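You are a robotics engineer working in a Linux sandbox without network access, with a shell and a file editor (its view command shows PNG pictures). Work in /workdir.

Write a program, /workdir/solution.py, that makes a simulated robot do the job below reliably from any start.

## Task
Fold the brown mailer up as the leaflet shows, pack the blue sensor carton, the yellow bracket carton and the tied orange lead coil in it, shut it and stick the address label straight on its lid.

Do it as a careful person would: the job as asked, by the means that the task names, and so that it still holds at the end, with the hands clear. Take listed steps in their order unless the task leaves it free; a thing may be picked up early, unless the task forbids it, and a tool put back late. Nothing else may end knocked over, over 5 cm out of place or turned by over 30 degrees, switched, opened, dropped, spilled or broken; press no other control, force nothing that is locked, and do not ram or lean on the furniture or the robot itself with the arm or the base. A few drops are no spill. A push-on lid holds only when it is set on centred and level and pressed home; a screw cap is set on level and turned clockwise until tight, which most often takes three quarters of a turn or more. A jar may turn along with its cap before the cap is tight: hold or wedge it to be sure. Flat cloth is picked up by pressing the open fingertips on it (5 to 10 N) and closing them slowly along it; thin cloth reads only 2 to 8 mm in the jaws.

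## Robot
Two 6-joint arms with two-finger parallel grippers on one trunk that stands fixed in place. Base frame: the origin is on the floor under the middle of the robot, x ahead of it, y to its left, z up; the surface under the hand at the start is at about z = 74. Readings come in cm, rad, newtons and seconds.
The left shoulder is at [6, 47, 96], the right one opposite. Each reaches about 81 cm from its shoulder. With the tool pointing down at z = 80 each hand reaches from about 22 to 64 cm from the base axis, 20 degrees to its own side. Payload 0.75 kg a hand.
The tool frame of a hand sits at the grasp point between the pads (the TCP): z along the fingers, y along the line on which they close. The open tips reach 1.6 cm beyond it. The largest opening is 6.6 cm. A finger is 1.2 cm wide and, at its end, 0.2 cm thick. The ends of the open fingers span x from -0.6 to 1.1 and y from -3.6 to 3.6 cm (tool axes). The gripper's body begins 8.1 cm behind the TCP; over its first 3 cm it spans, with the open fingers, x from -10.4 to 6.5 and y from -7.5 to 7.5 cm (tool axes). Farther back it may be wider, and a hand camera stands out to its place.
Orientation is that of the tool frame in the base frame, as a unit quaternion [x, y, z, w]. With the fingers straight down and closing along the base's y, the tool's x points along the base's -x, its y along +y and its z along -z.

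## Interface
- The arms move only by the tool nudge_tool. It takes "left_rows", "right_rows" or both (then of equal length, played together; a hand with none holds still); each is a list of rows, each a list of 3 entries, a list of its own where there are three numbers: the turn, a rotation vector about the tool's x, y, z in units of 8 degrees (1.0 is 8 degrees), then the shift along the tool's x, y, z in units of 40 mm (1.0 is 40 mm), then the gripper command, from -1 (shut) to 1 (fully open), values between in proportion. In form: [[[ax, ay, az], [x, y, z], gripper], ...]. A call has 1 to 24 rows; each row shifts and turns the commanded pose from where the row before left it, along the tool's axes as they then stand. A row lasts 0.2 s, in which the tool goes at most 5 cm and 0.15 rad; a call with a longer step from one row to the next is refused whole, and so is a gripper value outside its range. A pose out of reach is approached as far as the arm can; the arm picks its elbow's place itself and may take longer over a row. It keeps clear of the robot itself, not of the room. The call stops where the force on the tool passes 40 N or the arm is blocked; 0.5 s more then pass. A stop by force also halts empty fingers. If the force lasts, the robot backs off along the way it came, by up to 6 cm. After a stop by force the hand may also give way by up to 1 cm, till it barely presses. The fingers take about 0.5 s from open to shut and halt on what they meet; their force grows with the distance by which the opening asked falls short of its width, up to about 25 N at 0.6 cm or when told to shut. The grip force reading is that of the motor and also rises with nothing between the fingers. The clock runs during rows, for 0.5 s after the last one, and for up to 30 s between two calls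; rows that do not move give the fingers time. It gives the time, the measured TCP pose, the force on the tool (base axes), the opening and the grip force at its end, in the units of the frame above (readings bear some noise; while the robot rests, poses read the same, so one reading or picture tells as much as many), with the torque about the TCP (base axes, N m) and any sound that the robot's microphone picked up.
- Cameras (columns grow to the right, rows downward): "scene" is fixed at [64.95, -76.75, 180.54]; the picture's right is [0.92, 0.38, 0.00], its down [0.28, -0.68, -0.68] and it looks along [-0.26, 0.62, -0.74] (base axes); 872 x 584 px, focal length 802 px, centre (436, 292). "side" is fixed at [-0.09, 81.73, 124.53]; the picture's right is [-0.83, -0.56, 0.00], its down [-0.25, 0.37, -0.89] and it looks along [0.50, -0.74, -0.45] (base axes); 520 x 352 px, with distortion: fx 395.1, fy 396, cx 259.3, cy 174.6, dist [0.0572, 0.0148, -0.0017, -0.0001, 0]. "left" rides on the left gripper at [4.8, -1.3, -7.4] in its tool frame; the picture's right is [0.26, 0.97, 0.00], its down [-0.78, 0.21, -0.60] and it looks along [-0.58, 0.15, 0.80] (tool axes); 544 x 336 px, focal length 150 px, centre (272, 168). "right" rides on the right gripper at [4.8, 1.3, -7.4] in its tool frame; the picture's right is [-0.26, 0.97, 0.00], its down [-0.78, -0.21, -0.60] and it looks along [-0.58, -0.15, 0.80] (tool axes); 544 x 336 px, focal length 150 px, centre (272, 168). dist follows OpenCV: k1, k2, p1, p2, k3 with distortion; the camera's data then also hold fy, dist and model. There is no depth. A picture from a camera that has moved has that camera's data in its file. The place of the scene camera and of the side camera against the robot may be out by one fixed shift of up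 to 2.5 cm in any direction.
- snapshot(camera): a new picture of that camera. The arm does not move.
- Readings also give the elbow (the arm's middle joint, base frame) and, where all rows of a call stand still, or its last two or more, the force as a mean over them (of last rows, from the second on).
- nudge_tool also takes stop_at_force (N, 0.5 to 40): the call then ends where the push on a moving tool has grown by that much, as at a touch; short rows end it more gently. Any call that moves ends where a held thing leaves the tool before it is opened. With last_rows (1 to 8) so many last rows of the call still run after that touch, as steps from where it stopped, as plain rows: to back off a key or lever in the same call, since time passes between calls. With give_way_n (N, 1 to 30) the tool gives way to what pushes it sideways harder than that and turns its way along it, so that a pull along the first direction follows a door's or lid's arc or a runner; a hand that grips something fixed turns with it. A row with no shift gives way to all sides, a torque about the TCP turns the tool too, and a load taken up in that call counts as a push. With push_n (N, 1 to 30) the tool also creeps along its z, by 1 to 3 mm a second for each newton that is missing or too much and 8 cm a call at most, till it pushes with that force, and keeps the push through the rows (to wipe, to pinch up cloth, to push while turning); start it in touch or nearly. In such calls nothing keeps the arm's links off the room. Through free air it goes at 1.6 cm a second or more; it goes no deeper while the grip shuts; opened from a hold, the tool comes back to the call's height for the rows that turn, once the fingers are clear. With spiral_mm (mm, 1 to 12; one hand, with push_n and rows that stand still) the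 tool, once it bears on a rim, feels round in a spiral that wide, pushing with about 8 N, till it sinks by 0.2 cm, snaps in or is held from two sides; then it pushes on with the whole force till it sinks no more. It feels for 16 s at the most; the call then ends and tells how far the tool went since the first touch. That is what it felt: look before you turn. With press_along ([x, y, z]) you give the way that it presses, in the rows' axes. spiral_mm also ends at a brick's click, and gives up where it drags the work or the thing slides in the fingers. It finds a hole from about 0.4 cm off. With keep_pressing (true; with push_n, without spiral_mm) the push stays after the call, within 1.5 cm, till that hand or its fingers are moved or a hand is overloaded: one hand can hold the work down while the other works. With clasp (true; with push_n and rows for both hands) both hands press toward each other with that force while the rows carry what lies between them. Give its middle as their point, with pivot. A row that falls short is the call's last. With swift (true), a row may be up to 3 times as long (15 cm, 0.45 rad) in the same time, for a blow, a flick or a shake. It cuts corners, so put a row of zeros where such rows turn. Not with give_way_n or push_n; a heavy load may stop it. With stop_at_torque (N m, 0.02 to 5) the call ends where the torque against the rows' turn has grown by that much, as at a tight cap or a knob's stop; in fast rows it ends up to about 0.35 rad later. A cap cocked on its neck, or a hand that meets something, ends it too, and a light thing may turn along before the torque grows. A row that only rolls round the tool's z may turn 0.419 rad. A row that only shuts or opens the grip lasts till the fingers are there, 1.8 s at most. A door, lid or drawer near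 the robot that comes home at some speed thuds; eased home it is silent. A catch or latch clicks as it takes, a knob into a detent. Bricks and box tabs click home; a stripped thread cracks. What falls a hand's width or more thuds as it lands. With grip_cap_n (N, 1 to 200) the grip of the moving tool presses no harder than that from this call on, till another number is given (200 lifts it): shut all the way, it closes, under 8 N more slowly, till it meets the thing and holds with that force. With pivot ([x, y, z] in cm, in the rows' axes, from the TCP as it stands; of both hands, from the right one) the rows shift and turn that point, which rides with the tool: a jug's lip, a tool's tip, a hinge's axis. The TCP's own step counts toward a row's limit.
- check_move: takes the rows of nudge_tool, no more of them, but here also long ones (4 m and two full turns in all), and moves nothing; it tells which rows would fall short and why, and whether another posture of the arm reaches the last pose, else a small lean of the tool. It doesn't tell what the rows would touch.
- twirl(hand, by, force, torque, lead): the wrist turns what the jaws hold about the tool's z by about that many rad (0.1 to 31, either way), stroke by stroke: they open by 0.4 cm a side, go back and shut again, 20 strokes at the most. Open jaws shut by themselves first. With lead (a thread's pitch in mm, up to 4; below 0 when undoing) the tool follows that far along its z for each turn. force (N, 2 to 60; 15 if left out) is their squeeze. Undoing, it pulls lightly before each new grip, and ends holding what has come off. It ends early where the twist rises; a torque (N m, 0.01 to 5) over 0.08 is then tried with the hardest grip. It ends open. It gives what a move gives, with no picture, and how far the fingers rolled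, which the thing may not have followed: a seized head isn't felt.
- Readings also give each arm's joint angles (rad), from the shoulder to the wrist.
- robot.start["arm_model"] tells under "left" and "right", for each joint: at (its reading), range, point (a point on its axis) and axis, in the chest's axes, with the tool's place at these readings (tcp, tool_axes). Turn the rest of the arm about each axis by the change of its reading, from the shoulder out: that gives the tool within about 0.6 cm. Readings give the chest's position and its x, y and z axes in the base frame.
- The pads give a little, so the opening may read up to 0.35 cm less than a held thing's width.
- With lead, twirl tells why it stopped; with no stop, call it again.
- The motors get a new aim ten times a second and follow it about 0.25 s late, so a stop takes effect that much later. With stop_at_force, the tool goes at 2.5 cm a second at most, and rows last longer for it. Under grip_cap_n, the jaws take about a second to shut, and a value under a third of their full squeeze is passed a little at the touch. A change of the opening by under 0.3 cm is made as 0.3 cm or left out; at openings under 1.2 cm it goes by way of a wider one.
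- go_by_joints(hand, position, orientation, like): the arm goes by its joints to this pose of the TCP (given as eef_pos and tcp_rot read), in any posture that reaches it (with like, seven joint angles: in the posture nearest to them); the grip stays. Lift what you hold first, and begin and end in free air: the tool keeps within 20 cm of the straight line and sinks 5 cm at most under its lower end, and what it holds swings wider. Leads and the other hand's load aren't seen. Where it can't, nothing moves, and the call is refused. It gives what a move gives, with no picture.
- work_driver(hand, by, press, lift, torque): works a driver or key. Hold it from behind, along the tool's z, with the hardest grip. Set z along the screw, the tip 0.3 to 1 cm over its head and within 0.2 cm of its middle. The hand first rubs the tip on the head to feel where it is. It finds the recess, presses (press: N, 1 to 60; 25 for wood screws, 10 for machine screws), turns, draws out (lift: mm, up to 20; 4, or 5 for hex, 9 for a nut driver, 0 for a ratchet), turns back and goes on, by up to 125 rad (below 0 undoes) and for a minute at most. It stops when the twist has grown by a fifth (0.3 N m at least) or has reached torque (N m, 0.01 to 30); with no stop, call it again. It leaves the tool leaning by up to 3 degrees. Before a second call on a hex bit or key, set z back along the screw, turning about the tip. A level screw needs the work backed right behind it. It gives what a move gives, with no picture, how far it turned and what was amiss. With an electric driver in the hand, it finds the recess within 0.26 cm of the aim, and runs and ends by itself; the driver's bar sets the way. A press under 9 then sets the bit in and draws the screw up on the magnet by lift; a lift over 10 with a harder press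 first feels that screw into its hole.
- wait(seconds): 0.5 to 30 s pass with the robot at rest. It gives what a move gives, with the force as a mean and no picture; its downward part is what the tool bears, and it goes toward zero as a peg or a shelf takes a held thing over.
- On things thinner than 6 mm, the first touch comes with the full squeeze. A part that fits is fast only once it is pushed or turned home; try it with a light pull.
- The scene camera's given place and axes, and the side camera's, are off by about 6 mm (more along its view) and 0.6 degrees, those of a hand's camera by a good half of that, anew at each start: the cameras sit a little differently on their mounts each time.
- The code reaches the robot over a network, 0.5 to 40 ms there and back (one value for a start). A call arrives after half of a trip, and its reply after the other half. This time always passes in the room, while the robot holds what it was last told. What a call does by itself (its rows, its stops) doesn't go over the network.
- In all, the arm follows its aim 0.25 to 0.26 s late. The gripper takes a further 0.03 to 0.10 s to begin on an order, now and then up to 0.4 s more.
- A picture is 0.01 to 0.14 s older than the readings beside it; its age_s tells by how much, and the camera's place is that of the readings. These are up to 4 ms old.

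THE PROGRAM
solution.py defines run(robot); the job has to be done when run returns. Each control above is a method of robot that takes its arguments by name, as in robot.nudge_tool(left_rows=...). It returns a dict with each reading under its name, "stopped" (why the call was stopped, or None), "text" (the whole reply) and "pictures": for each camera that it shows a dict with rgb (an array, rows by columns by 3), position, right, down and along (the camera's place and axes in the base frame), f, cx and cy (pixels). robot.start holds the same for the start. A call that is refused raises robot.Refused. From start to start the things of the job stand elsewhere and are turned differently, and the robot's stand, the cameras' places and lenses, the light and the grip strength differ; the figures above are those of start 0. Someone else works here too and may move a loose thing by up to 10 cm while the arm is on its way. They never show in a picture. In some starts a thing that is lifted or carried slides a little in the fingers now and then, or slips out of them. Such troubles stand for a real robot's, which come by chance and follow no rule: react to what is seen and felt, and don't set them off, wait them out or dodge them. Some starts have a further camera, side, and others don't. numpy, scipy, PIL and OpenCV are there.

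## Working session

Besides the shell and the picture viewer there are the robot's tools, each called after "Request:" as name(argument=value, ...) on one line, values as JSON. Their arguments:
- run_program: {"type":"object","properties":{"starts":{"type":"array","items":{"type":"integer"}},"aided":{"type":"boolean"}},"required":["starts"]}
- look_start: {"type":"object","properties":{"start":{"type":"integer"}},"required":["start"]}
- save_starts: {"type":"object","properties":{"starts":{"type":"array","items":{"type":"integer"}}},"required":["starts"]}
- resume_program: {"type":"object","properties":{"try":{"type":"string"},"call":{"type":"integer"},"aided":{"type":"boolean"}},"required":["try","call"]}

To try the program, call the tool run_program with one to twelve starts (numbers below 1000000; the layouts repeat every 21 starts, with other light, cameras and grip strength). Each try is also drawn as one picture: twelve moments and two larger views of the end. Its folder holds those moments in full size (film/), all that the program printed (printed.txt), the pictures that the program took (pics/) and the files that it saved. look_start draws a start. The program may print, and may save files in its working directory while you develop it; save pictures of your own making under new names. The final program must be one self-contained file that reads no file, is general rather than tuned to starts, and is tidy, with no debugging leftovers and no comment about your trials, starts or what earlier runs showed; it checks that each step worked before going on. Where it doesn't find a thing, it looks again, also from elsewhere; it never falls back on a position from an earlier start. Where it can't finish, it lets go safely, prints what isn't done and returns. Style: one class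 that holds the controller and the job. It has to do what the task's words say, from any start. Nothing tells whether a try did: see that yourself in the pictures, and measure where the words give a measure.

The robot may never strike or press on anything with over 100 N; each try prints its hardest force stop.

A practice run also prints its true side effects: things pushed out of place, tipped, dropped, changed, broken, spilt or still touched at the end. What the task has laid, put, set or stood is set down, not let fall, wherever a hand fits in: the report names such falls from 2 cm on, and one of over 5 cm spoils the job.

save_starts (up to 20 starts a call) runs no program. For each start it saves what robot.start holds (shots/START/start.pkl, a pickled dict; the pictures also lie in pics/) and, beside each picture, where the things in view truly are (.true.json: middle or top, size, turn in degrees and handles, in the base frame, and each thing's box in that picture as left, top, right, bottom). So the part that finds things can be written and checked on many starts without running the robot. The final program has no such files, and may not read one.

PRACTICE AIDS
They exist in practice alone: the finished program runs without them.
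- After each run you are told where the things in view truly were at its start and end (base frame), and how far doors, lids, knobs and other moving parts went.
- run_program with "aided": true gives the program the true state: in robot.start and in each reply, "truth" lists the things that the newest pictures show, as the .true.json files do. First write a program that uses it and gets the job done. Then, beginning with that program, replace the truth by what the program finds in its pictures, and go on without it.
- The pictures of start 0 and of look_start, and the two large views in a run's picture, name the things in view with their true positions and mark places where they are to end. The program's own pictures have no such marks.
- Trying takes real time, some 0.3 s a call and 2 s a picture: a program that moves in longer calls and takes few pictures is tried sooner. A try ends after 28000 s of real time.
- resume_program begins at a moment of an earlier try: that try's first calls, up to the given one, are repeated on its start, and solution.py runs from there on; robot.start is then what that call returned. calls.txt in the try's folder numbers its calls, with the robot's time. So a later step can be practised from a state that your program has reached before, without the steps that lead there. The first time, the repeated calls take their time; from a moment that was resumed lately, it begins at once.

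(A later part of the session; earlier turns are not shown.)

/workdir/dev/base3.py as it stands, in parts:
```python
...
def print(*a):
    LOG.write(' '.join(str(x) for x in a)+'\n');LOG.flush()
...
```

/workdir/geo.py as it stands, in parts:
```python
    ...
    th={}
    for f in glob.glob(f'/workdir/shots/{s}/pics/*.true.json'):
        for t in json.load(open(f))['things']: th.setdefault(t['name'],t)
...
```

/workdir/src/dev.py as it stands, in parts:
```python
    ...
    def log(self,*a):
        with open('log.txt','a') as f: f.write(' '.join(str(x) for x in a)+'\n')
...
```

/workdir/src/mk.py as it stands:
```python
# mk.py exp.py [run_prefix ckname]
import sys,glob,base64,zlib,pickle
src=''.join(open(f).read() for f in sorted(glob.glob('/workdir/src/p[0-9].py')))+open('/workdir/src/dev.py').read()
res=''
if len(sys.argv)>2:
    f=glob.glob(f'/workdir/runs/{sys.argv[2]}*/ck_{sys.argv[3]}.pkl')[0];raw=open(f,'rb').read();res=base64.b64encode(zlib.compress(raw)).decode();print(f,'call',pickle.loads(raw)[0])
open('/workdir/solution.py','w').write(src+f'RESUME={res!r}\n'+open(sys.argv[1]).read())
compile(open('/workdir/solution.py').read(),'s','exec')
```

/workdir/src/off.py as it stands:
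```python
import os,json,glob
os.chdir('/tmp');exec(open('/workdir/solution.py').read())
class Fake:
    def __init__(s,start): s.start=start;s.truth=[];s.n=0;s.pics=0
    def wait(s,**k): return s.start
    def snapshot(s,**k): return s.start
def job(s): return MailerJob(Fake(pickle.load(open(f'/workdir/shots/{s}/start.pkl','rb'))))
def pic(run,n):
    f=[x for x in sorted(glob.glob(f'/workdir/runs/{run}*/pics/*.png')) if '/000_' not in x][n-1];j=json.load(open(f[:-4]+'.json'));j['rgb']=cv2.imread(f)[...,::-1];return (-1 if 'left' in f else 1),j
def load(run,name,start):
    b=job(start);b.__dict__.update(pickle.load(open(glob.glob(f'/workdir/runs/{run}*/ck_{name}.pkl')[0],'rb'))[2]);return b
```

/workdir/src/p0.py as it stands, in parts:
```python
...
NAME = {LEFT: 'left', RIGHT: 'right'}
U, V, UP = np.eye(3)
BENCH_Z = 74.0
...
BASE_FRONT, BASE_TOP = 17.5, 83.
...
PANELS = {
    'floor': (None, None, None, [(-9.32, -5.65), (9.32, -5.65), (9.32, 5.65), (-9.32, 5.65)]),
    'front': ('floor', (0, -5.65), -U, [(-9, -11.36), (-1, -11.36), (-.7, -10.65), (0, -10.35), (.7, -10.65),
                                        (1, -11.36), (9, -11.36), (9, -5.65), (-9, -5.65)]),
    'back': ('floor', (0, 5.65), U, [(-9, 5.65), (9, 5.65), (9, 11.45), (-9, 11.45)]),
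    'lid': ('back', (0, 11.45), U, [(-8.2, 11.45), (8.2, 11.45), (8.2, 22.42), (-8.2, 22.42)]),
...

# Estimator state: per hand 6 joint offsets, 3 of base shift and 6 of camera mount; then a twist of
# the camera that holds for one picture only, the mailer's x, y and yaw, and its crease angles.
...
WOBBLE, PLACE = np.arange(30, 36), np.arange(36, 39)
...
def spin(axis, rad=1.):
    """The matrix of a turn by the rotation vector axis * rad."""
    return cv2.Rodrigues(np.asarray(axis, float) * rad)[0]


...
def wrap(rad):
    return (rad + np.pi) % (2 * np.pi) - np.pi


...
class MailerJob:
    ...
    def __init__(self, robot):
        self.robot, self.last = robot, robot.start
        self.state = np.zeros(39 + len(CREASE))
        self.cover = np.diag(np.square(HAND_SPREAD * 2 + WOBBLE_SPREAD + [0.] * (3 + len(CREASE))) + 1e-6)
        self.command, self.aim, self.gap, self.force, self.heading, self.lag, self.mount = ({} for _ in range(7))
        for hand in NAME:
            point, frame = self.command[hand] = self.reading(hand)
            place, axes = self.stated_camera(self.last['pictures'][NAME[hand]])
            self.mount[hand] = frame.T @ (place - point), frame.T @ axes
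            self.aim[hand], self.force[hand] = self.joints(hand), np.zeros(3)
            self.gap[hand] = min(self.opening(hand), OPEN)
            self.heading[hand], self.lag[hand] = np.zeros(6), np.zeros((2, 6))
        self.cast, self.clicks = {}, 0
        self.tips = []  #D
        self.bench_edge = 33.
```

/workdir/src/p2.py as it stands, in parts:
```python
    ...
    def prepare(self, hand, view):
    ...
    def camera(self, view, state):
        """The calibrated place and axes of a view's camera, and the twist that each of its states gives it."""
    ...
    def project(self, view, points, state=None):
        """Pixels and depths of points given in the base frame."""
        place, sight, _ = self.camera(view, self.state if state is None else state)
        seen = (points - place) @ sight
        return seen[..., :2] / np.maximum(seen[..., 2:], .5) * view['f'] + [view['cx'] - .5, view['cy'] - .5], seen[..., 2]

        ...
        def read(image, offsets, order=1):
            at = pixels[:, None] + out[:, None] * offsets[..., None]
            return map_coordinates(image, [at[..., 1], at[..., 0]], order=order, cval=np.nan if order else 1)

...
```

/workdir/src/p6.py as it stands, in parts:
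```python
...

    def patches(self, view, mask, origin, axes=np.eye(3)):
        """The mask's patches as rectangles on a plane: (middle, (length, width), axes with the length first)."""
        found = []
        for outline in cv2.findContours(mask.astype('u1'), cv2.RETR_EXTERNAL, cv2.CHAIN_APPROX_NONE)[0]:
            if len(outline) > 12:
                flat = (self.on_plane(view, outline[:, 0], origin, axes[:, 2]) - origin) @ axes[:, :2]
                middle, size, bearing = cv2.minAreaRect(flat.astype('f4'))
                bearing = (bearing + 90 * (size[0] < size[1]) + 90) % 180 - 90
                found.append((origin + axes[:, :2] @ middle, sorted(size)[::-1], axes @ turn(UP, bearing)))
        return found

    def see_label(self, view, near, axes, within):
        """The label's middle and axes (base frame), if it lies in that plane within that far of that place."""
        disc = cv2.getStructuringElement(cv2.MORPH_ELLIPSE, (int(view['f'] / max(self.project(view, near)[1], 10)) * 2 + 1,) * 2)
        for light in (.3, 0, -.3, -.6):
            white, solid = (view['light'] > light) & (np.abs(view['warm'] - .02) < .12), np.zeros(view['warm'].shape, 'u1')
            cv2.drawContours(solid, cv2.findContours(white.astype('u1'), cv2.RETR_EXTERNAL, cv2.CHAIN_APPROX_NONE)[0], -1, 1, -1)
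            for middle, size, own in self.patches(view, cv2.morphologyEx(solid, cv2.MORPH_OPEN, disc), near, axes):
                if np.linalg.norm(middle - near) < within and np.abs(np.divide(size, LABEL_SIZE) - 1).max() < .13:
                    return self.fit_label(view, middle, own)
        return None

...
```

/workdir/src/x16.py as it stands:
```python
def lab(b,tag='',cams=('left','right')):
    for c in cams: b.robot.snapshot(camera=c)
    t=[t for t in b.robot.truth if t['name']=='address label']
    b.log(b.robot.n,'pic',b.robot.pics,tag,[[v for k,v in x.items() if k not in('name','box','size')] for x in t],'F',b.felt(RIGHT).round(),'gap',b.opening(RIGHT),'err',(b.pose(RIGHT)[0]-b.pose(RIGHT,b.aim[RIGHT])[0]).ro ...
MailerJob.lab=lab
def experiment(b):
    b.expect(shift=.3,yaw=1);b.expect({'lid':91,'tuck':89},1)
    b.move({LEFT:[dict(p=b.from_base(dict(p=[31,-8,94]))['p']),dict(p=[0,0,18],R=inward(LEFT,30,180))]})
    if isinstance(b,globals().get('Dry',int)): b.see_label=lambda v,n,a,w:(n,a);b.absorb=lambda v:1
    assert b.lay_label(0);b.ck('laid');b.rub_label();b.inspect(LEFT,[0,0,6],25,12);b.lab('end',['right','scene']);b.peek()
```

Request:
resume_program(try="064_start20", call=323, aided=true)

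```text
start 20: the program ran to its end; ended at 629 s after 55 calls; force stops 0; side effects: none; picture: runs/066_start20/film.png
truly, at the start (base frame, cm): brown mailer middle [31.3, 0.2, 74.1], turned -87.0 degrees; blue sensor carton middle [35.0, 38.4, 74.9], turned -115.0 degrees; brown mailer inside top [31.7, 0.3, 74.3], turned -87.0 degrees; yellow bracket carton middle [44.7, 23.5, 74.9], turned 130.0 degrees; tied orange lead coil middle [64.7, 34.0, 74.8], turned -112.0 degrees; address label middle [27.2, -33.1, 81.5], turned -118.0 degrees; brown mailer back wall middle [39.8, 0.7, 74.1], turned to -0.0 degrees (shut 90.0, open 0.0); brown mailer right back ear middle [40.3, -10.8, 74.1], turned to 0.0 degrees (shut 90.0, open 0.0); brown mailer right outer wall middle [32.0, -12.0, 74.1], turned to -0.0 degrees (shut 90.0, open 0.0); brown mailer right wall top middle [32.2, -15.2, 74.1], turned to 0.0 degrees (shut 90.0, open 0.0); brown mailer front wall middle [22.8, -0.2, 74.1], turned to 0.0 degrees (shut 90.0, open 0.0); brown mailer right front ear middle [23.5, -11.7, 74.1], turned to -0.0 degrees (shut 90.0, open 0.0); brown mailer lid middle [48.2, 1.2, 74.1], turned to -0.0 degrees (shut 90.0, open 0.0); brown mailer right inner wall middle [32.3, -18.4, 74.1], turned to 0.0 degrees (shut 90.0, open 0.0); brown mailer right lid wing middle [48.9, -9.1, 74.1], turned to 0.0 degrees (shut 90.0, open 0.0); brown mailer left back ear middle [39.0, 12.2, 74.1], turned to 0.0 degrees (shut 90.0, open 0.0)
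truly, at the end (base frame, cm): blue sensor carton middle [35.0, 38.4, 74.9], turned -115.0 degrees; brown mailer inside top [40.1, 5.9, 74.3], turned -88.0 degrees; yellow bracket carton middle [51.5, 23.1, 74.9], turned 125.0 degrees; tied orange lead coil middle [64.7, 34.0, 74.8], turned -112.0 degrees; address label middle [40.3, 3.3, 80.0], turned -88.0 degrees; brown mailer left wall top middle [39.4, 14.9, 80.0], turned to 79.3 degrees (shut 90.0, open 0.0); brown mailer lid middle [39.8, 5.9, 79.7], turned to 91.5 degrees (shut 90.0, open 0.0); brown mailer left lid wing middle [39.5, 14.1, 77.6], turned to 88.9 degrees (shut 90.0, open 0.0); brown mailer right wall top middle [40.0, -3.1, 79.9], turned to 93.0 degrees (shut 90.0, open 0.0); brown mailer left inner wall middle [39.4, 14.5, 77.2], turned to 99.9 degrees (shut 90.0, open 0.0); brown mailer left outer wall middle [39.4, 15.2, 77.1], turned to 89.6 degrees (shut 90.0, open 0.0); brown mailer back wall middle [45.3, 6.1, 77.1], turned to 90.9 degrees (shut 90.0, open 0.0); brown mailer right outer wall middle [40.0, -3.5, 77.1], turned to 89.5 degrees (shut 90.0, open 0.0); brown mailer right lid wing middle [40.1, -2.3, 77.6], turned to 88.9 degrees (shut 90.0, open 0.0); brown mailer right inner wall middle [40.0, -2.7, 77.1], turned to 86.3 degrees (shut 90.0, open 0.0); brown mailer tuck flap middle [34.4, 5.7, 76.9], turned to 88.0 degrees (shut 90.0, open 0.0)
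truly, parts that move: brown mailer back wall turns from 90 (shut) to 0 (open) degrees: -0 at the start, -0 to 91 on the way, 90.9 at the end; brown mailer right back ear turns from 90 (shut) to 0 (open) degrees: 0 at the start, 0 to 0 on the way, 0 at the end; brown mailer right outer wall turns from 90 (shut) to 0 (open) degrees: -0 at the start, -0 to 89.5 on the way, 89.5 at the end; brown mailer right wall top turns from 90 (shut) to 0 (open) degrees: 0 at the start, 0 to 93.2 on the way, 93 at the end; brown mailer front wall turns from 90 (shut) to 0 (open) degrees: 0 at the start, 0 to 89.4 on the way, 89.3 at the end; brown mailer right front ear turns from 90 (shut) to 0 (open) degrees: -0 at the start, -0 to 89.5 on the way, 89.5 at the end; brown mailer lid turns from 90 (shut) to 0 (open) degrees: -0 at the start, -0 to 91.5 on the way, 91.5 at the end; brown mailer right inner wall turns from 90 (shut) to 0 (open) degrees: 0 at the start, 0 to 86.3 on the way, 86.3 at the end
```

```bash
cd /workdir; ./L 200 | tail -40; python3 sheet.py last left,right 5 .7 - -25
```

```text
/workdir/runs/066_start20
 look pic110 l BAD 389 0.50 [ 40.4   5.3 -87.1]  front=90(89) back=89(91) lid=88(91) tuck=89 fearL=90 bearL=89 outerL=90(90) ridgeL=82(79) innerL=97(100) wingL=90(89) fearR=90 bearR=90 outerR=90(90) r
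  label [40.46  2.25 83.05] 5.2 0.05
330 pic 112 hover [[[40.2, 2.6, 83.0], -85.0, 31, [81.0, 85.1]]] F [ 0. -0.  2.] gap 0.03 err [ 0.5 -0.  -1.6]
arm [-0.37 -5.58  2.29] 6.022459000294728 [ 0.   -0.78 -1.67]
333 pic 114 touch [[[41.1, 3.0, 81.4], -88.0, 17, [80.1, 82.6]]] F [ 5. -1.  2.] gap 0.03 err [ 0.5  0.1 -1.2]
336 pic 116 laid [[[40.8, 3.2, 80.6], -87.0, 2, [79.9, 81.3]]] F [ 2. -0.  2.] gap 0.03 err [ 0.3  0.1 -0.8]
  339 t=580 land l tip [2.9 2.7 6.4] err [ 0.6 -0.3  0.6] F [-3. -5.  8.] gap 0.0 25.7
342 pic 118 pressed [[[40.8, 3.2, 80.4], -87.0, 2, [79.8, 81.1]]] F [ 1. -0.  2.] gap 0.03 err [ 0.3  0.1 -0.9]
== ck pressed 342 t=581
345 pic 120 opened [[[40.7, 3.2, 80.4], -87.0, 2, [79.8, 81.0]]] F [-1. -0. -4.] gap 2.47 err [ 0.3  0.1 -1. ]
348 pic 122 back [[[40.7, 3.2, 80.3], -87.0, 2, [79.8, 80.8]]] F [-6.  4.  7.] gap 2.34 err [ 0.3  0.5 -0.2]
351 pic 124 back [[[40.6, 3.2, 80.1], -87.0, 2, [79.8, 80.4]]] F [-5.  3.  0.] gap 2.42 err [ 0.8  0.7 -0.3]
354 pic 126 back [[[40.4, 3.0, 80.0], -89.0, 2, [79.8, 80.3]]] F [-4.  3.  1.] gap 2.42 err [ 0.9  1.1 -0.5]
== ck laid 356 t=590
360 pic 127 dab [[[40.4, 3.0, 80.0], -89.0, 2, [79.8, 80.2]]] F [-4.  3. -1.] gap 6.58 err [ 0.4 -0.4 -0.5]
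363 pic 128 dab [[[40.4, 3.0, 80.0], -89.0, 2, [79.8, 80.2]]] F [-2.  2. -1.] gap 6.58 err [ 0.5 -0.4 -0.4]
366 pic 129 dab [[[40.3, 3.2, 80.0], -88.0, 2, [79.8, 80.2]]] F [-1.  2. -1.] gap 6.58 err [ 0.5 -0.4 -0.4]
369 pic 130 dab [[[40.3, 3.3, 80.0], -88.0, 2, [79.8, 80.2]]] F [-1.  1. -1.] gap 6.58 err [ 0.5 -0.4 -0.4]
372 pic 131 dab [[[40.3, 3.3, 80.0], -88.0, 2, [79.7, 80.2]]] F [-0.  1.  0.] gap 6.58 err [ 0.5 -0.4 -0.4]
 look pic132 l BAD 207 0.25 [ 39.9   5.6 -88. ]  front=90 back=89(91) lid=91(92) tuck=89(88) fearL=90 bearL=89 outerL=89(90) ridgeL=82(79) innerL=97(100) wingL=90(89) fearR=90 bearR=90 outerR=90(90) r
377 pic 134 end [[[40.3, 3.3, 80.0], -88.0, 2, [79.7, 80.2]]] F [-0.  1. -0.] gap 6.58 err [ 0.5 -0.4 -0.3]
end t=629 calls 378
/workdir/runs/066_start20 25
```

View /workdir/v/s.png

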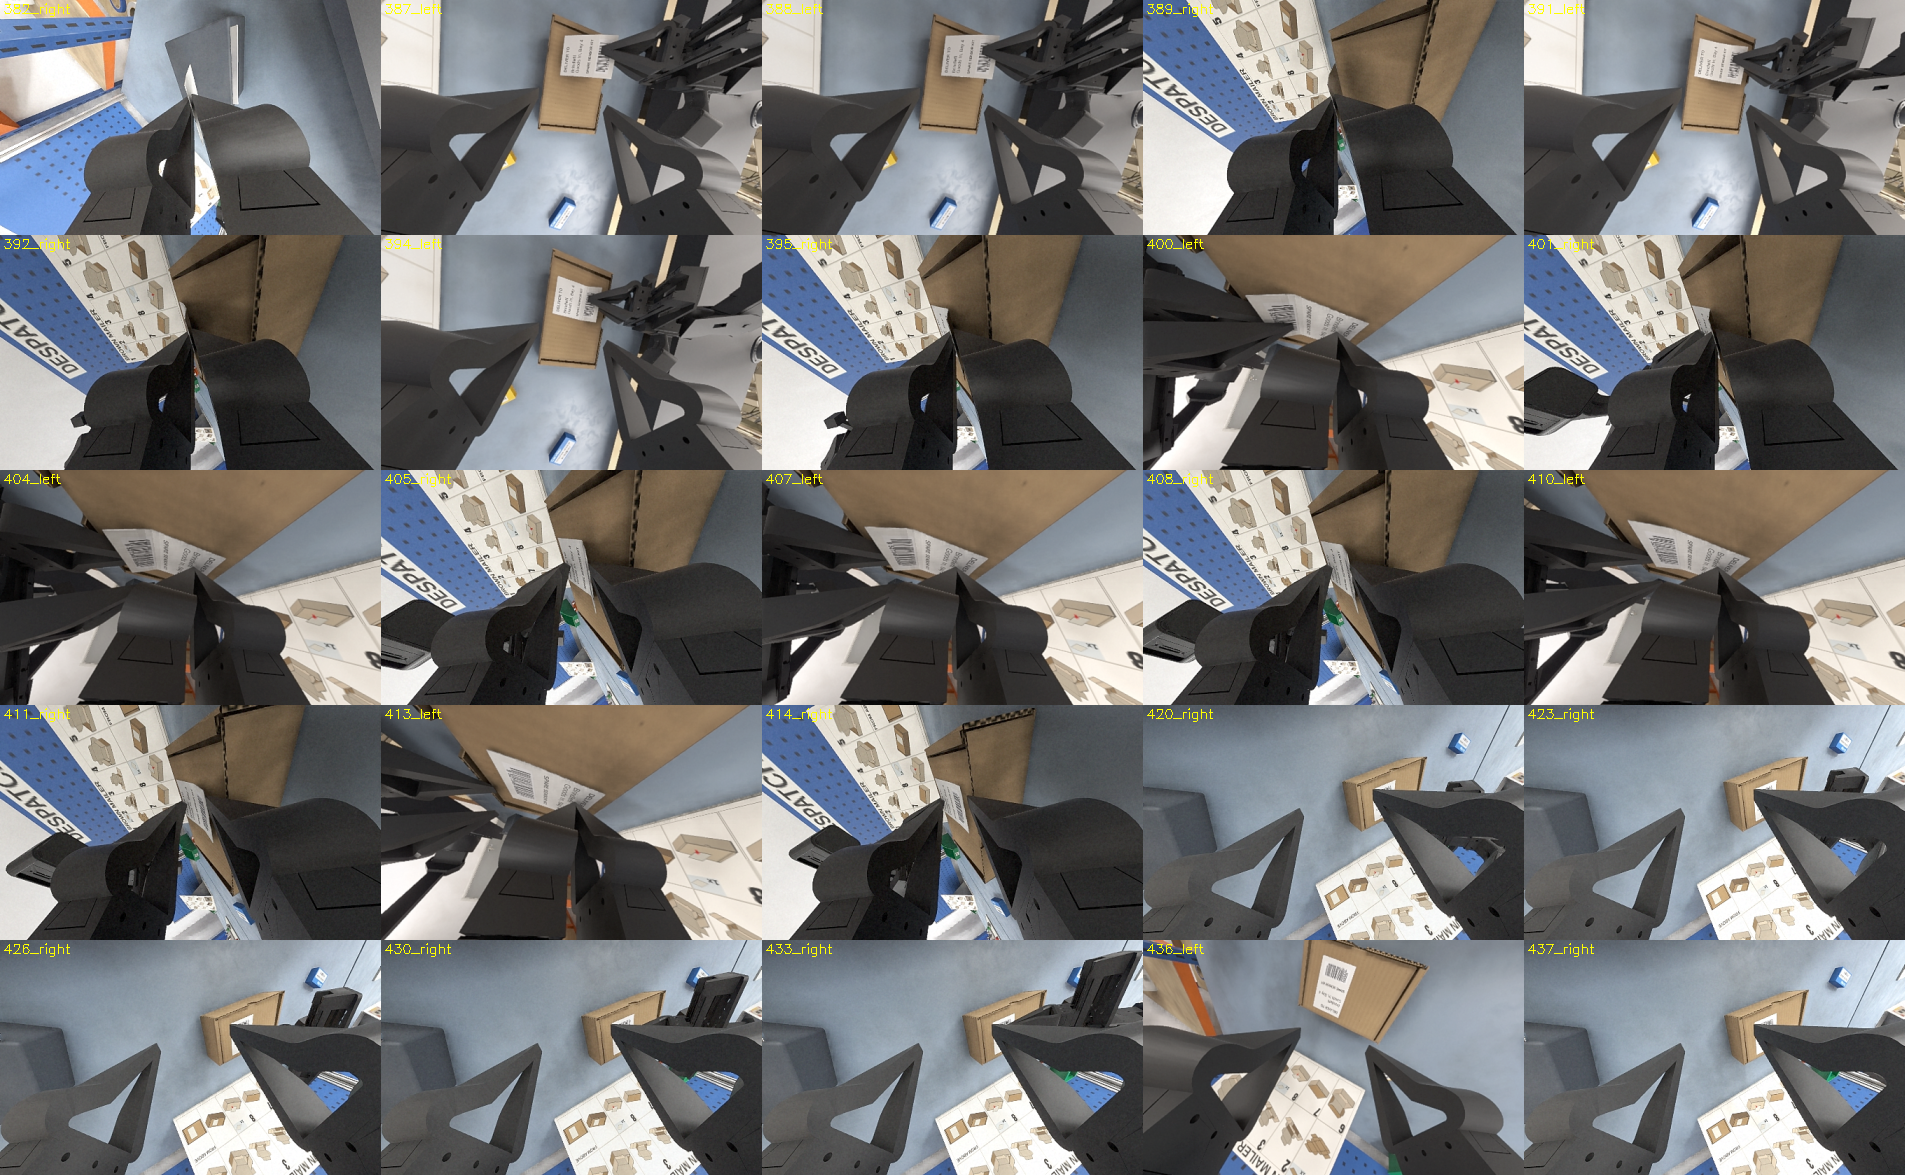

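```bash
cd /workdir/src; cat > t9.py <<'EOF'
exec(open('/workdir/src/off.py').read())
for r,n in(('019','cal'),('023','placed'),('035','front'),('038','ears'),('056','right'),('060','lowered'),('062','closed'),('064','label'),('066','laid')):
    b=load(r,n,20);print(r,n,*[(b.lag[h]*1000).round().astype(int).tolist() for h in NAME])
EOF
python3 t9.py; cat t3.py t4.py | head -40; ls ../*.py ../dev
```

```text
019 cal [[-2, -2, -2, -8, 2, 10], [1, 4, -3, -16, 1, 2]] [[0, 0, -7, -10, 0, 7], [0, 5, -4, -5, 0, 7]]
023 placed [[0, 4, 1, -12, -3, 14], [2, 9, -1, -16, -5, 7]] [[0, 5, -3, -5, -1, 5], [-1, 8, -2, -2, -2, 3]]
035 front [[-5, 1, -2, -8, -2, 6], [-5, 3, 0, -15, 1, 3]] [[0, 3, -11, -14, 2, 8], [0, 6, -4, -3, 4, 6]]
038 ears [[-5, 0, 2, -1, -3, 2], [-4, 1, 3, -9, -1, -2]] [[2, 0, -10, -16, 1, 13], [4, 6, -10, -10, 5, 10]]
056 right [[-3, 1, 1, -2, 4, 7], [-1, 1, 1, -11, 4, 0]] [[0, -2, -3, -9, -5, 9], [3, 3, -4, -7, -1, 3]]
060 lowered [[-3, -5, 0, -3, -1, 2], [0, -2, -2, -14, 0, -3]] [[1, -3, -1, -5, -2, 10], [2, -1, -4, -5, -4, 4]]
062 closed [[-5, 0, 2, -9, -4, 8], [-1, 2, 0, -18, -1, 1]] [[3, -1, -3, -8, 3, 13], [3, 2, -8, -11, -1, 5]]
064 label [[-6, 0, -1, -7, -3, 5], [-4, 1, -5, -14, -1, -5]] [[2, 5, -2, -5, 3, 7], [2, 5, -8, -5, -1, 2]]
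066 laid [[-2, -11, -3, 5, 4, -10], [3, -7, -9, 1, 4, -17]] [[9, -10, -3, 1, 5, 5], [8, -7, -9, -2, 2, -1]]
exec(open('/workdir/src/dry.py').read())
for x in(34,43):
  b=dry(x,6)
  for p,lean in(([-17,-11,4.6],64),([-7,-11,1.4],55),([-7,-5.6,4.6],64),([-7,-1.2,1],53),([-15,16.4,2.2],60),([-6.6,16.4,2.2],60),([-6.6,5.6,11],64),([-6.6,-5.3,1.4],55)):
    o=[]
    for side in(-30,-15,0,15,30):
        R=inward(LEFT,lean,side);q=inverse(LEFT,b.world(np.array(p)-1.6*R[:,2]),b.mailer_frame()[1]@R);o.append(round(np.degrees(q[5])))
    print(x,p,o,np.degrees(q[:5]).round())
exec(open('/workdir/src/dry.py').read())
H=hull(-1,0);HP={k:v[::3] for k,v in H.items()}
def pose(end,th,e,pitch,side,h=-1,r=2.3,d=2.7):
    hinge=np.array([0,end*5.65,.15]);Rw=turn(U,end*th)
    p=np.array([h*(9+d*np.cos(np.radians(e))),end*(5.65+r),.15+d*np.sin(np.radians(e))])
    return hinge+Rw@(p-hinge),Rw@inward(h,90-e,side,pitch=pitch)
def margin(b,end,th,e,pitch,side,h=-1):
    p,R=pose(end,th,e,pitch,side,h);q=b.solve(h,p-R[:,2]*TIP,R)
    if q is None: return -9,None,'ik'
    mg=np.minimum(q-JOINT_LOW,JOINT_HIGH-q);m={'j%d'%(mg.argmin()+1):mg.min()*10}
    for k,v in HP.items():
        P=b.world(p-R[:,2]*TIP+v@R.T)
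        m[k+'plate']=np.maximum(P[:,0]-17.3,P[:,2]-83.3).min()
        m[k+'table']=P[:,2].min()-74.3+(1 if k=='finger' else 0)
    k=min(m,key=m.get);return m[k],q,k
../fits.py
../geo.py
../sheet.py
../solution.py
../summ.py
../t.py
../txt.py

../dev:
base0.py
base1.py
base2.py
base3.py
camfit.pkl
col.py
e1.py
e10.py
e2.py
e3.py
e4.py
e5.py
e6.py
e7.py
e8.py
e9.py
fitflat.py
id.pkl
id1.py
kin0.py
ortho.py
prim0.py
t.py
t2.py
t3.py
```

```bash
cd /workdir; cat src/x1.py; python3 - <<'EOF'
import cv2,numpy as np,pickle
ims=[]
for s in (3,7,16,19,13,10):
    ims.append(np.hstack([cv2.imread(f'/workdir/shots/{s}/pics/000_{c}.png') for c in('left','right')]))
im=np.vstack([np.hstack(ims[i:i+2]) for i in(0,2,4)])
cv2.imwrite('/workdir/v/s.png',cv2.resize(im,None,fx=.88,fy=.88,interpolation=cv2.INTER_AREA))
for s in range(21):
    d=pickle.load(open(f'/workdir/shots/{s}/start.pkl','rb'));print(s,d['left_eef_pos'],d['right_eef_pos'],list(d['pictures'])) if s%3==0 else 0
EOF
```

```text
def experiment(b):
    b.cheat();b.state[PLACE]+=[1,-1,.04];b.expect(shift=2,yaw=4);b.bench_edge=20
    b.move({s:dict(p=[s*16,0,28],R=tool(-90)) for s in NAME})
    for (u,v,d,side,lean) in ((13,5,24,-90,0),(2,0,22,-90,45),(6,8,16,-90,25),(14,8,22,0,10),(13,6,22,90,5),(10,0,14,90,15)):
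        b.move({s:b.gaze([s*u,v,0],d,side if s>0 else 180-side,lean,90+90*s) for s in NAME});b.look(LEFT,RIGHT)
    for s in NAME: b.log(b.state[HAND_STATE[s]]*([57]*6+[1]*6+[57]*3),'\n',np.sqrt(np.diag(b.cover))[HAND_STATE[s]]*([57]*6+[1]*6+[57]*3))
    b.ck('cal')
    for s in NAME:
        b.go(s,[s*13,-3,12],tool(-90));b.go(s,[s*13,0,1.2],gap=0)
        for z in (.8,.6,.45,.3,.15,0,-.2): b.go(s,[s*13,0,z],free=False);b.rep('touch',s)
        b.go(s,[s*15,0,14])
0 [33.62, 24.93, 106.98] [27.97, -7.15, 103.17] ['scene', 'right', 'left', 'side']
3 [38.67, 26.4, 99.87] [28.46, -4.44, 101.96] ['scene', 'right', 'left', 'side']
6 [35.78, 21.58, 96.9] [27.64, -8.31, 104.66] ['scene', 'right', 'left', 'side']
9 [39.58, 27.54, 98.51] [33.79, -10.11, 101.69] ['scene', 'right', 'left', 'side']
12 [37.21, 18.93, 98.18] [27.14, -9.96, 107.33] ['scene', 'right', 'left', 'side']
15 [35.3, 39.21, 98.81] [28.61, -3.21, 107.05] ['scene', 'right', 'left', 'side']
18 [37.89, 24.02, 105.33] [28.1, -6.25, 104.08] ['scene', 'right', 'left', 'side']
```

View /workdir/v/s.png

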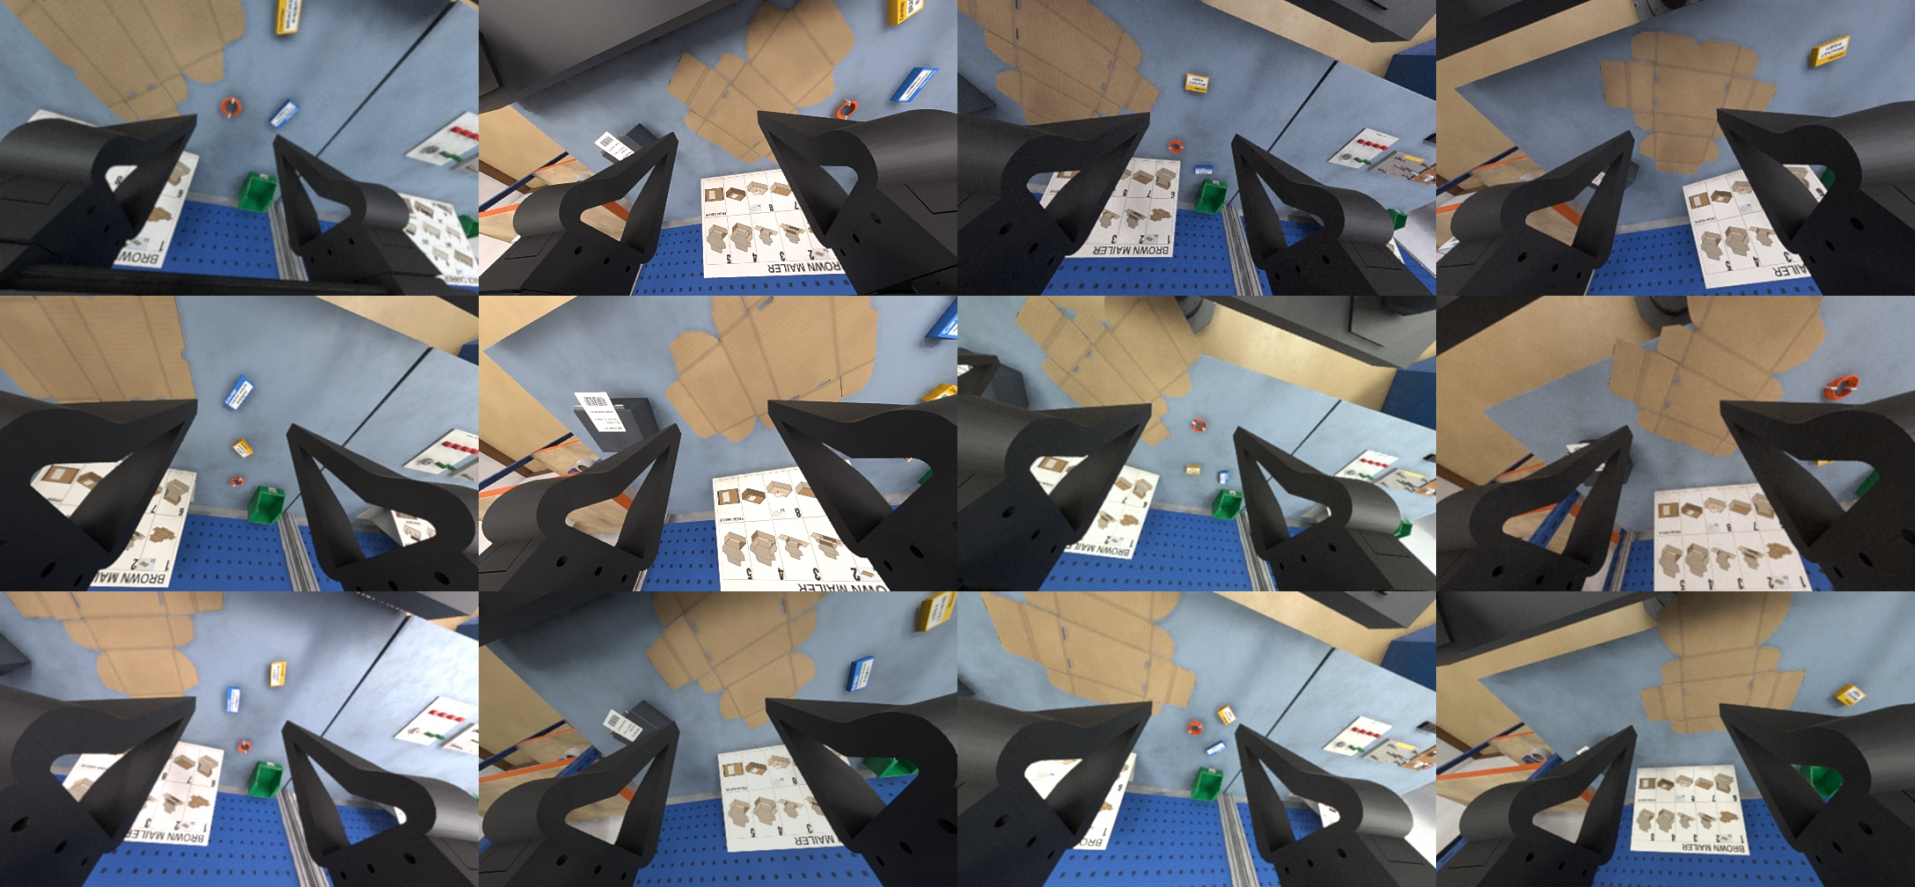

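```bash
cd /workdir/src; python3 - <<'EOF'
s=open('p0.py').read()
s=s.replace('''# Estimator state''','''# The goods: length, width and height, and where each goes in the mailer.
GOODS = {'blue sensor carton': ((7.4, 3.6, 1.8), (-4.9, .8)), 'yellow bracket carton': ((5.6, 3.6, 1.8), (-.3, 1.9)),
         'orange lead coil': ((5.2, 5.2, 1.7), (4.4, -.8))}

# The plan of the bench: the base-frame places of its cells.
CELL = .5
PLAN = np.dstack([*np.mgrid[8:86:CELL, -58:76:CELL], np.full((156, 268), BENCH_Z)])

# Estimator state''')
s=s.replace('''        self.bench_edge = 33.''','''        self.state[PLACE] = 35, 0, -np.pi / 2
        self.bench_edge, self.leaflet, self.goods, self.label = 33., 58., {}, None''')
open('p0.py','w').write(s)
s=open('p6.py').read()
i=s.index('    def patches');j=s.index('    def see_label')
patches=s[i:j];open('p6.py','w').write(s[:i]+s[j:])
open('p5.py','w').write('''
    # ------------------------------------------------------------------ survey

    @staticmethod
    def cleaned(mask, size, how=cv2.MORPH_OPEN):
        return cv2.morphologyEx(mask.astype('u1'), how, cv2.getStructuringElement(cv2.MORPH_ELLIPSE, (size, size))) > 0

    def plan(self, views):
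        """Per cell of the bench's plan, how many views show bench, card and white there."""
        counts = np.zeros((3, *PLAN.shape[:2]))
        for view in views:
            pixels, depth = self.project(view, PLAN)
            warm, green, light = (map_coordinates(view[key], [pixels[..., 1], pixels[..., 0]], order=1, cval=np.nan)
                                  for key in ('warm', 'green', 'light'))
            seen = (depth > 5) & (np.linalg.norm(PLAN - self.camera(view, self.state)[0], axis=2) < 70)
            counts += seen & [(np.abs(warm + .27) < .17) & (np.abs(green) < .1) & (light > -.75),
                              (warm > .17) & (warm < .95) & (np.abs(green - .05) < .13), (np.abs(warm - .05) < .1) & (light > .15)]
        return counts

    def measure_bench(self, views):
        """Find the bench's front edge and the foot of the leaflet."""
        bench, card, white = self.plan(views)
        x, y = PLAN[..., 0], PLAN[..., 1]
        bench = self.cleaned(bench > card, 7) & (np.abs(y - 10) < 50)
        fronts = x[bench.argmax(0), 0][bench.any(0)]
        leaflet = self.cleaned(self.cleaned(white > 0, 9, cv2.MORPH_CLOSE), 17) & (np.abs(y - 5) < 25) & (x > 48)
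        if len(fronts):
            self.bench_edge = np.percentile(fronts, 20)
        self.leaflet = np.percentile(x[leaflet], 1) if leaflet.any() else max(self.bench_edge, BASE_FRONT) + 38

    def find_blank(self, views):
        """Search the whole bench for the flat blank."""
        bench, card, _ = self.plan(views)
        votes = ((card * (PLAN[..., 0] > self.bench_edge + 1) * (PLAN[..., 1] > -42) - bench) / np.maximum(card + bench, 1)).astype('f4')
        votes, best = np.pad(votes, 60), (-np.inf,)
        for yaw in np.radians(np.arange(-180, 180, 4)):
            shape = np.zeros((121, 121), 'f4')
            for *_, outline in PANELS.values():
                cv2.fillPoly(shape, [np.round(np.array(outline) @ spin(UP, yaw)[:2, :2].T / CELL + 60).astype('i4')[:, ::-1]], 1)
            scores = cv2.matchTemplate(votes, shape, cv2.TM_CCORR) / shape.sum()
            best = max(best, (scores.max(), *PLAN.reshape(-1, 3)[scores.argmax(), :2], yaw))
        self.log('blank', np.round(best[:3], 2), np.degrees(best[3]).round())  #D
        return best[1:] if best[0] > .4 else None

'''+patches+'''    def see_goods(self, view, name, near=None):
        """The middle and axes (base frame) of the patch most like that thing, or None."""
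        warm, green, (length, width, height) = view['warm'], view['green'], GOODS[name][0]
        colour = {'blue': warm < -.62, 'yellow': (warm > .75) & (green > .16), 'orange': (warm > .8) & (green < .02)}[name.split()[0]]
        level, found = (BENCH_Z + height / 2) * UP, []
        eye = self.camera(view, self.state)[0]
        colour = self.cleaned(colour & (view['light'] > -2), int(view['f'] / (eye - level)[2] * .55) * 2 + 1, cv2.MORPH_CLOSE)
        for middle, size, axes in self.patches(view, colour, level):
            slant = (middle - eye)[:2] / (eye - level)[2]
            misfit = np.abs(np.log(size / (np.abs(slant @ axes[:2, :2]) * height + [length, width]) + 1e-9)).max()
            on_bench = 15 < middle[0] < self.leaflet + 12 and -25 < middle[1] < 64 and np.linalg.norm(slant) < 1.5
            if on_bench and misfit < .4:
                found.append((misfit + (0 if near is None else np.linalg.norm(middle - near) / 50), middle, axes))
        return min(found, key=lambda entry: entry[0])[1:] if found else None
''')
EOF
cat > t9.py <<'EOF'
exec(open('/workdir/src/off.py').read())
import time
ims=[]
for s in range(21):
    b=job(s);b.log=lambda *a:None;t0=time.time()
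    vs=[b.prepare(h,dict(b.last['pictures'][NAME[h]])) for h in NAME]
    T={}
    for f in glob.glob(f'/workdir/shots/{s}/pics/*.true.json'):
        d=json.load(open(f));T.update({t['name']:t for t in (d if isinstance(d,list) else d['things'])})
    b.measure_bench(vs);r=b.find_blank(vs);m=T['brown mailer']
    out=[]
    for n in GOODS:
        g=b.see_goods(vs[0],n);t=[v for k,v in T.items() if n in k][0]
        out.append(None if g is None else np.r_[(g[0]-t['centre'])[:2],(np.degrees(np.arctan2(g[1][1,0],g[1][0,0]))-t['yaw']+90)%180-90].round().astype(int))
    print(s,b.bench_edge,b.leaflet,r and np.r_[np.array(r[:2])-m['centre'][:2],np.degrees(wrap(r[2]-np.radians(m['yaw'])))].round(1),*out,round(time.time()-t0,1))
    c=b.plan(vs);im=(np.clip(c/2,0,1).transpose(1,2,0)[::-1,::-1,[0,2,1]]*255).astype('u1').copy()
    for x in(b.bench_edge,b.leaflet): im[155-int((x-8)/CELL),::3]=255
    cv2.putText(im,str(s),(2,12),0,.45,(0,255,255));ims.append(im)
cv2.imwrite('/workdir/v/s.png',np.vstack([np.hstack(ims[i:i+7]) for i in(0,7,14)]))
EOF
python3 mk.py x16.py; python3 t9.py
```

```text
0 21.0 61.5 [ 0.2  0.8 -2. ] None None None 0.3
1 19.5 60.0 [-0.6  2.9  0. ] None [ -2   3 -26] None 0.2
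2 17.5 64.0 [-0.9  1.5 -1. ] None None None 0.2
3 21.5 59.0 [-0.2  0.1  3. ] None None None 0.2
4 19.5 60.0 [ 1.3 -3.2  0. ] [  1   1 -19] None None 0.2
5 26.5 71.5 [ 2.2 -1.3 -4. ] None None None 0.2
6 19.0 66.5 [1.3 0.3 1. ] [ 0 -1  2] None [ -1  -1 -70] 0.2
7 22.5 68.295 [ 1.3 -1.8 -1. ] None None None 0.2
8 27.5 71.5 [ 0.3 -1.2 -3. ] [ 2  2 -4] [ 0  2 17] None 0.2
9 21.5 64.0 [ 0.7 -3.   2. ] [  1  -1 -27] None None 0.2
10 20.0 65.5 [-1.4  0.3 -2. ] None None None 0.2
11 22.0 73.245 [ 2.4 -0.3  4. ] [-2 -1  5] None None 0.2
12 27.0 76.0 [ 0.   1.9 -1. ] [ 1  2 -3] [ 1  2 31] None 0.2
13 17.5 63.0 [-0.3 -0.7 -1. ] None None None 0.2
14 18.4 68.5 [ 0.5 -2.6  7. ] [-2 -2  3] None None 0.2
15 18.5 59.0 [-1.   4.7 -3. ] [ -1  -2 -44] None None 0.2
16 21.5 71.0 [-0.4  1.1  0. ] [ -2  -1 -27] None None 0.2
17 22.5 67.385 [ 0.1 -0.2  2. ] None None None 0.2
18 20.0 67.0 [ 0.2  1.8 -4. ] [ -1  -1 -29] None None 0.2
19 28.0 73.375 [ 0.3 -0.3 -1. ] None None None 0.2
20 22.8 65.5 [0.7 1.3 3. ] [0 1 3] [  0   1 -22] None 0.2
```

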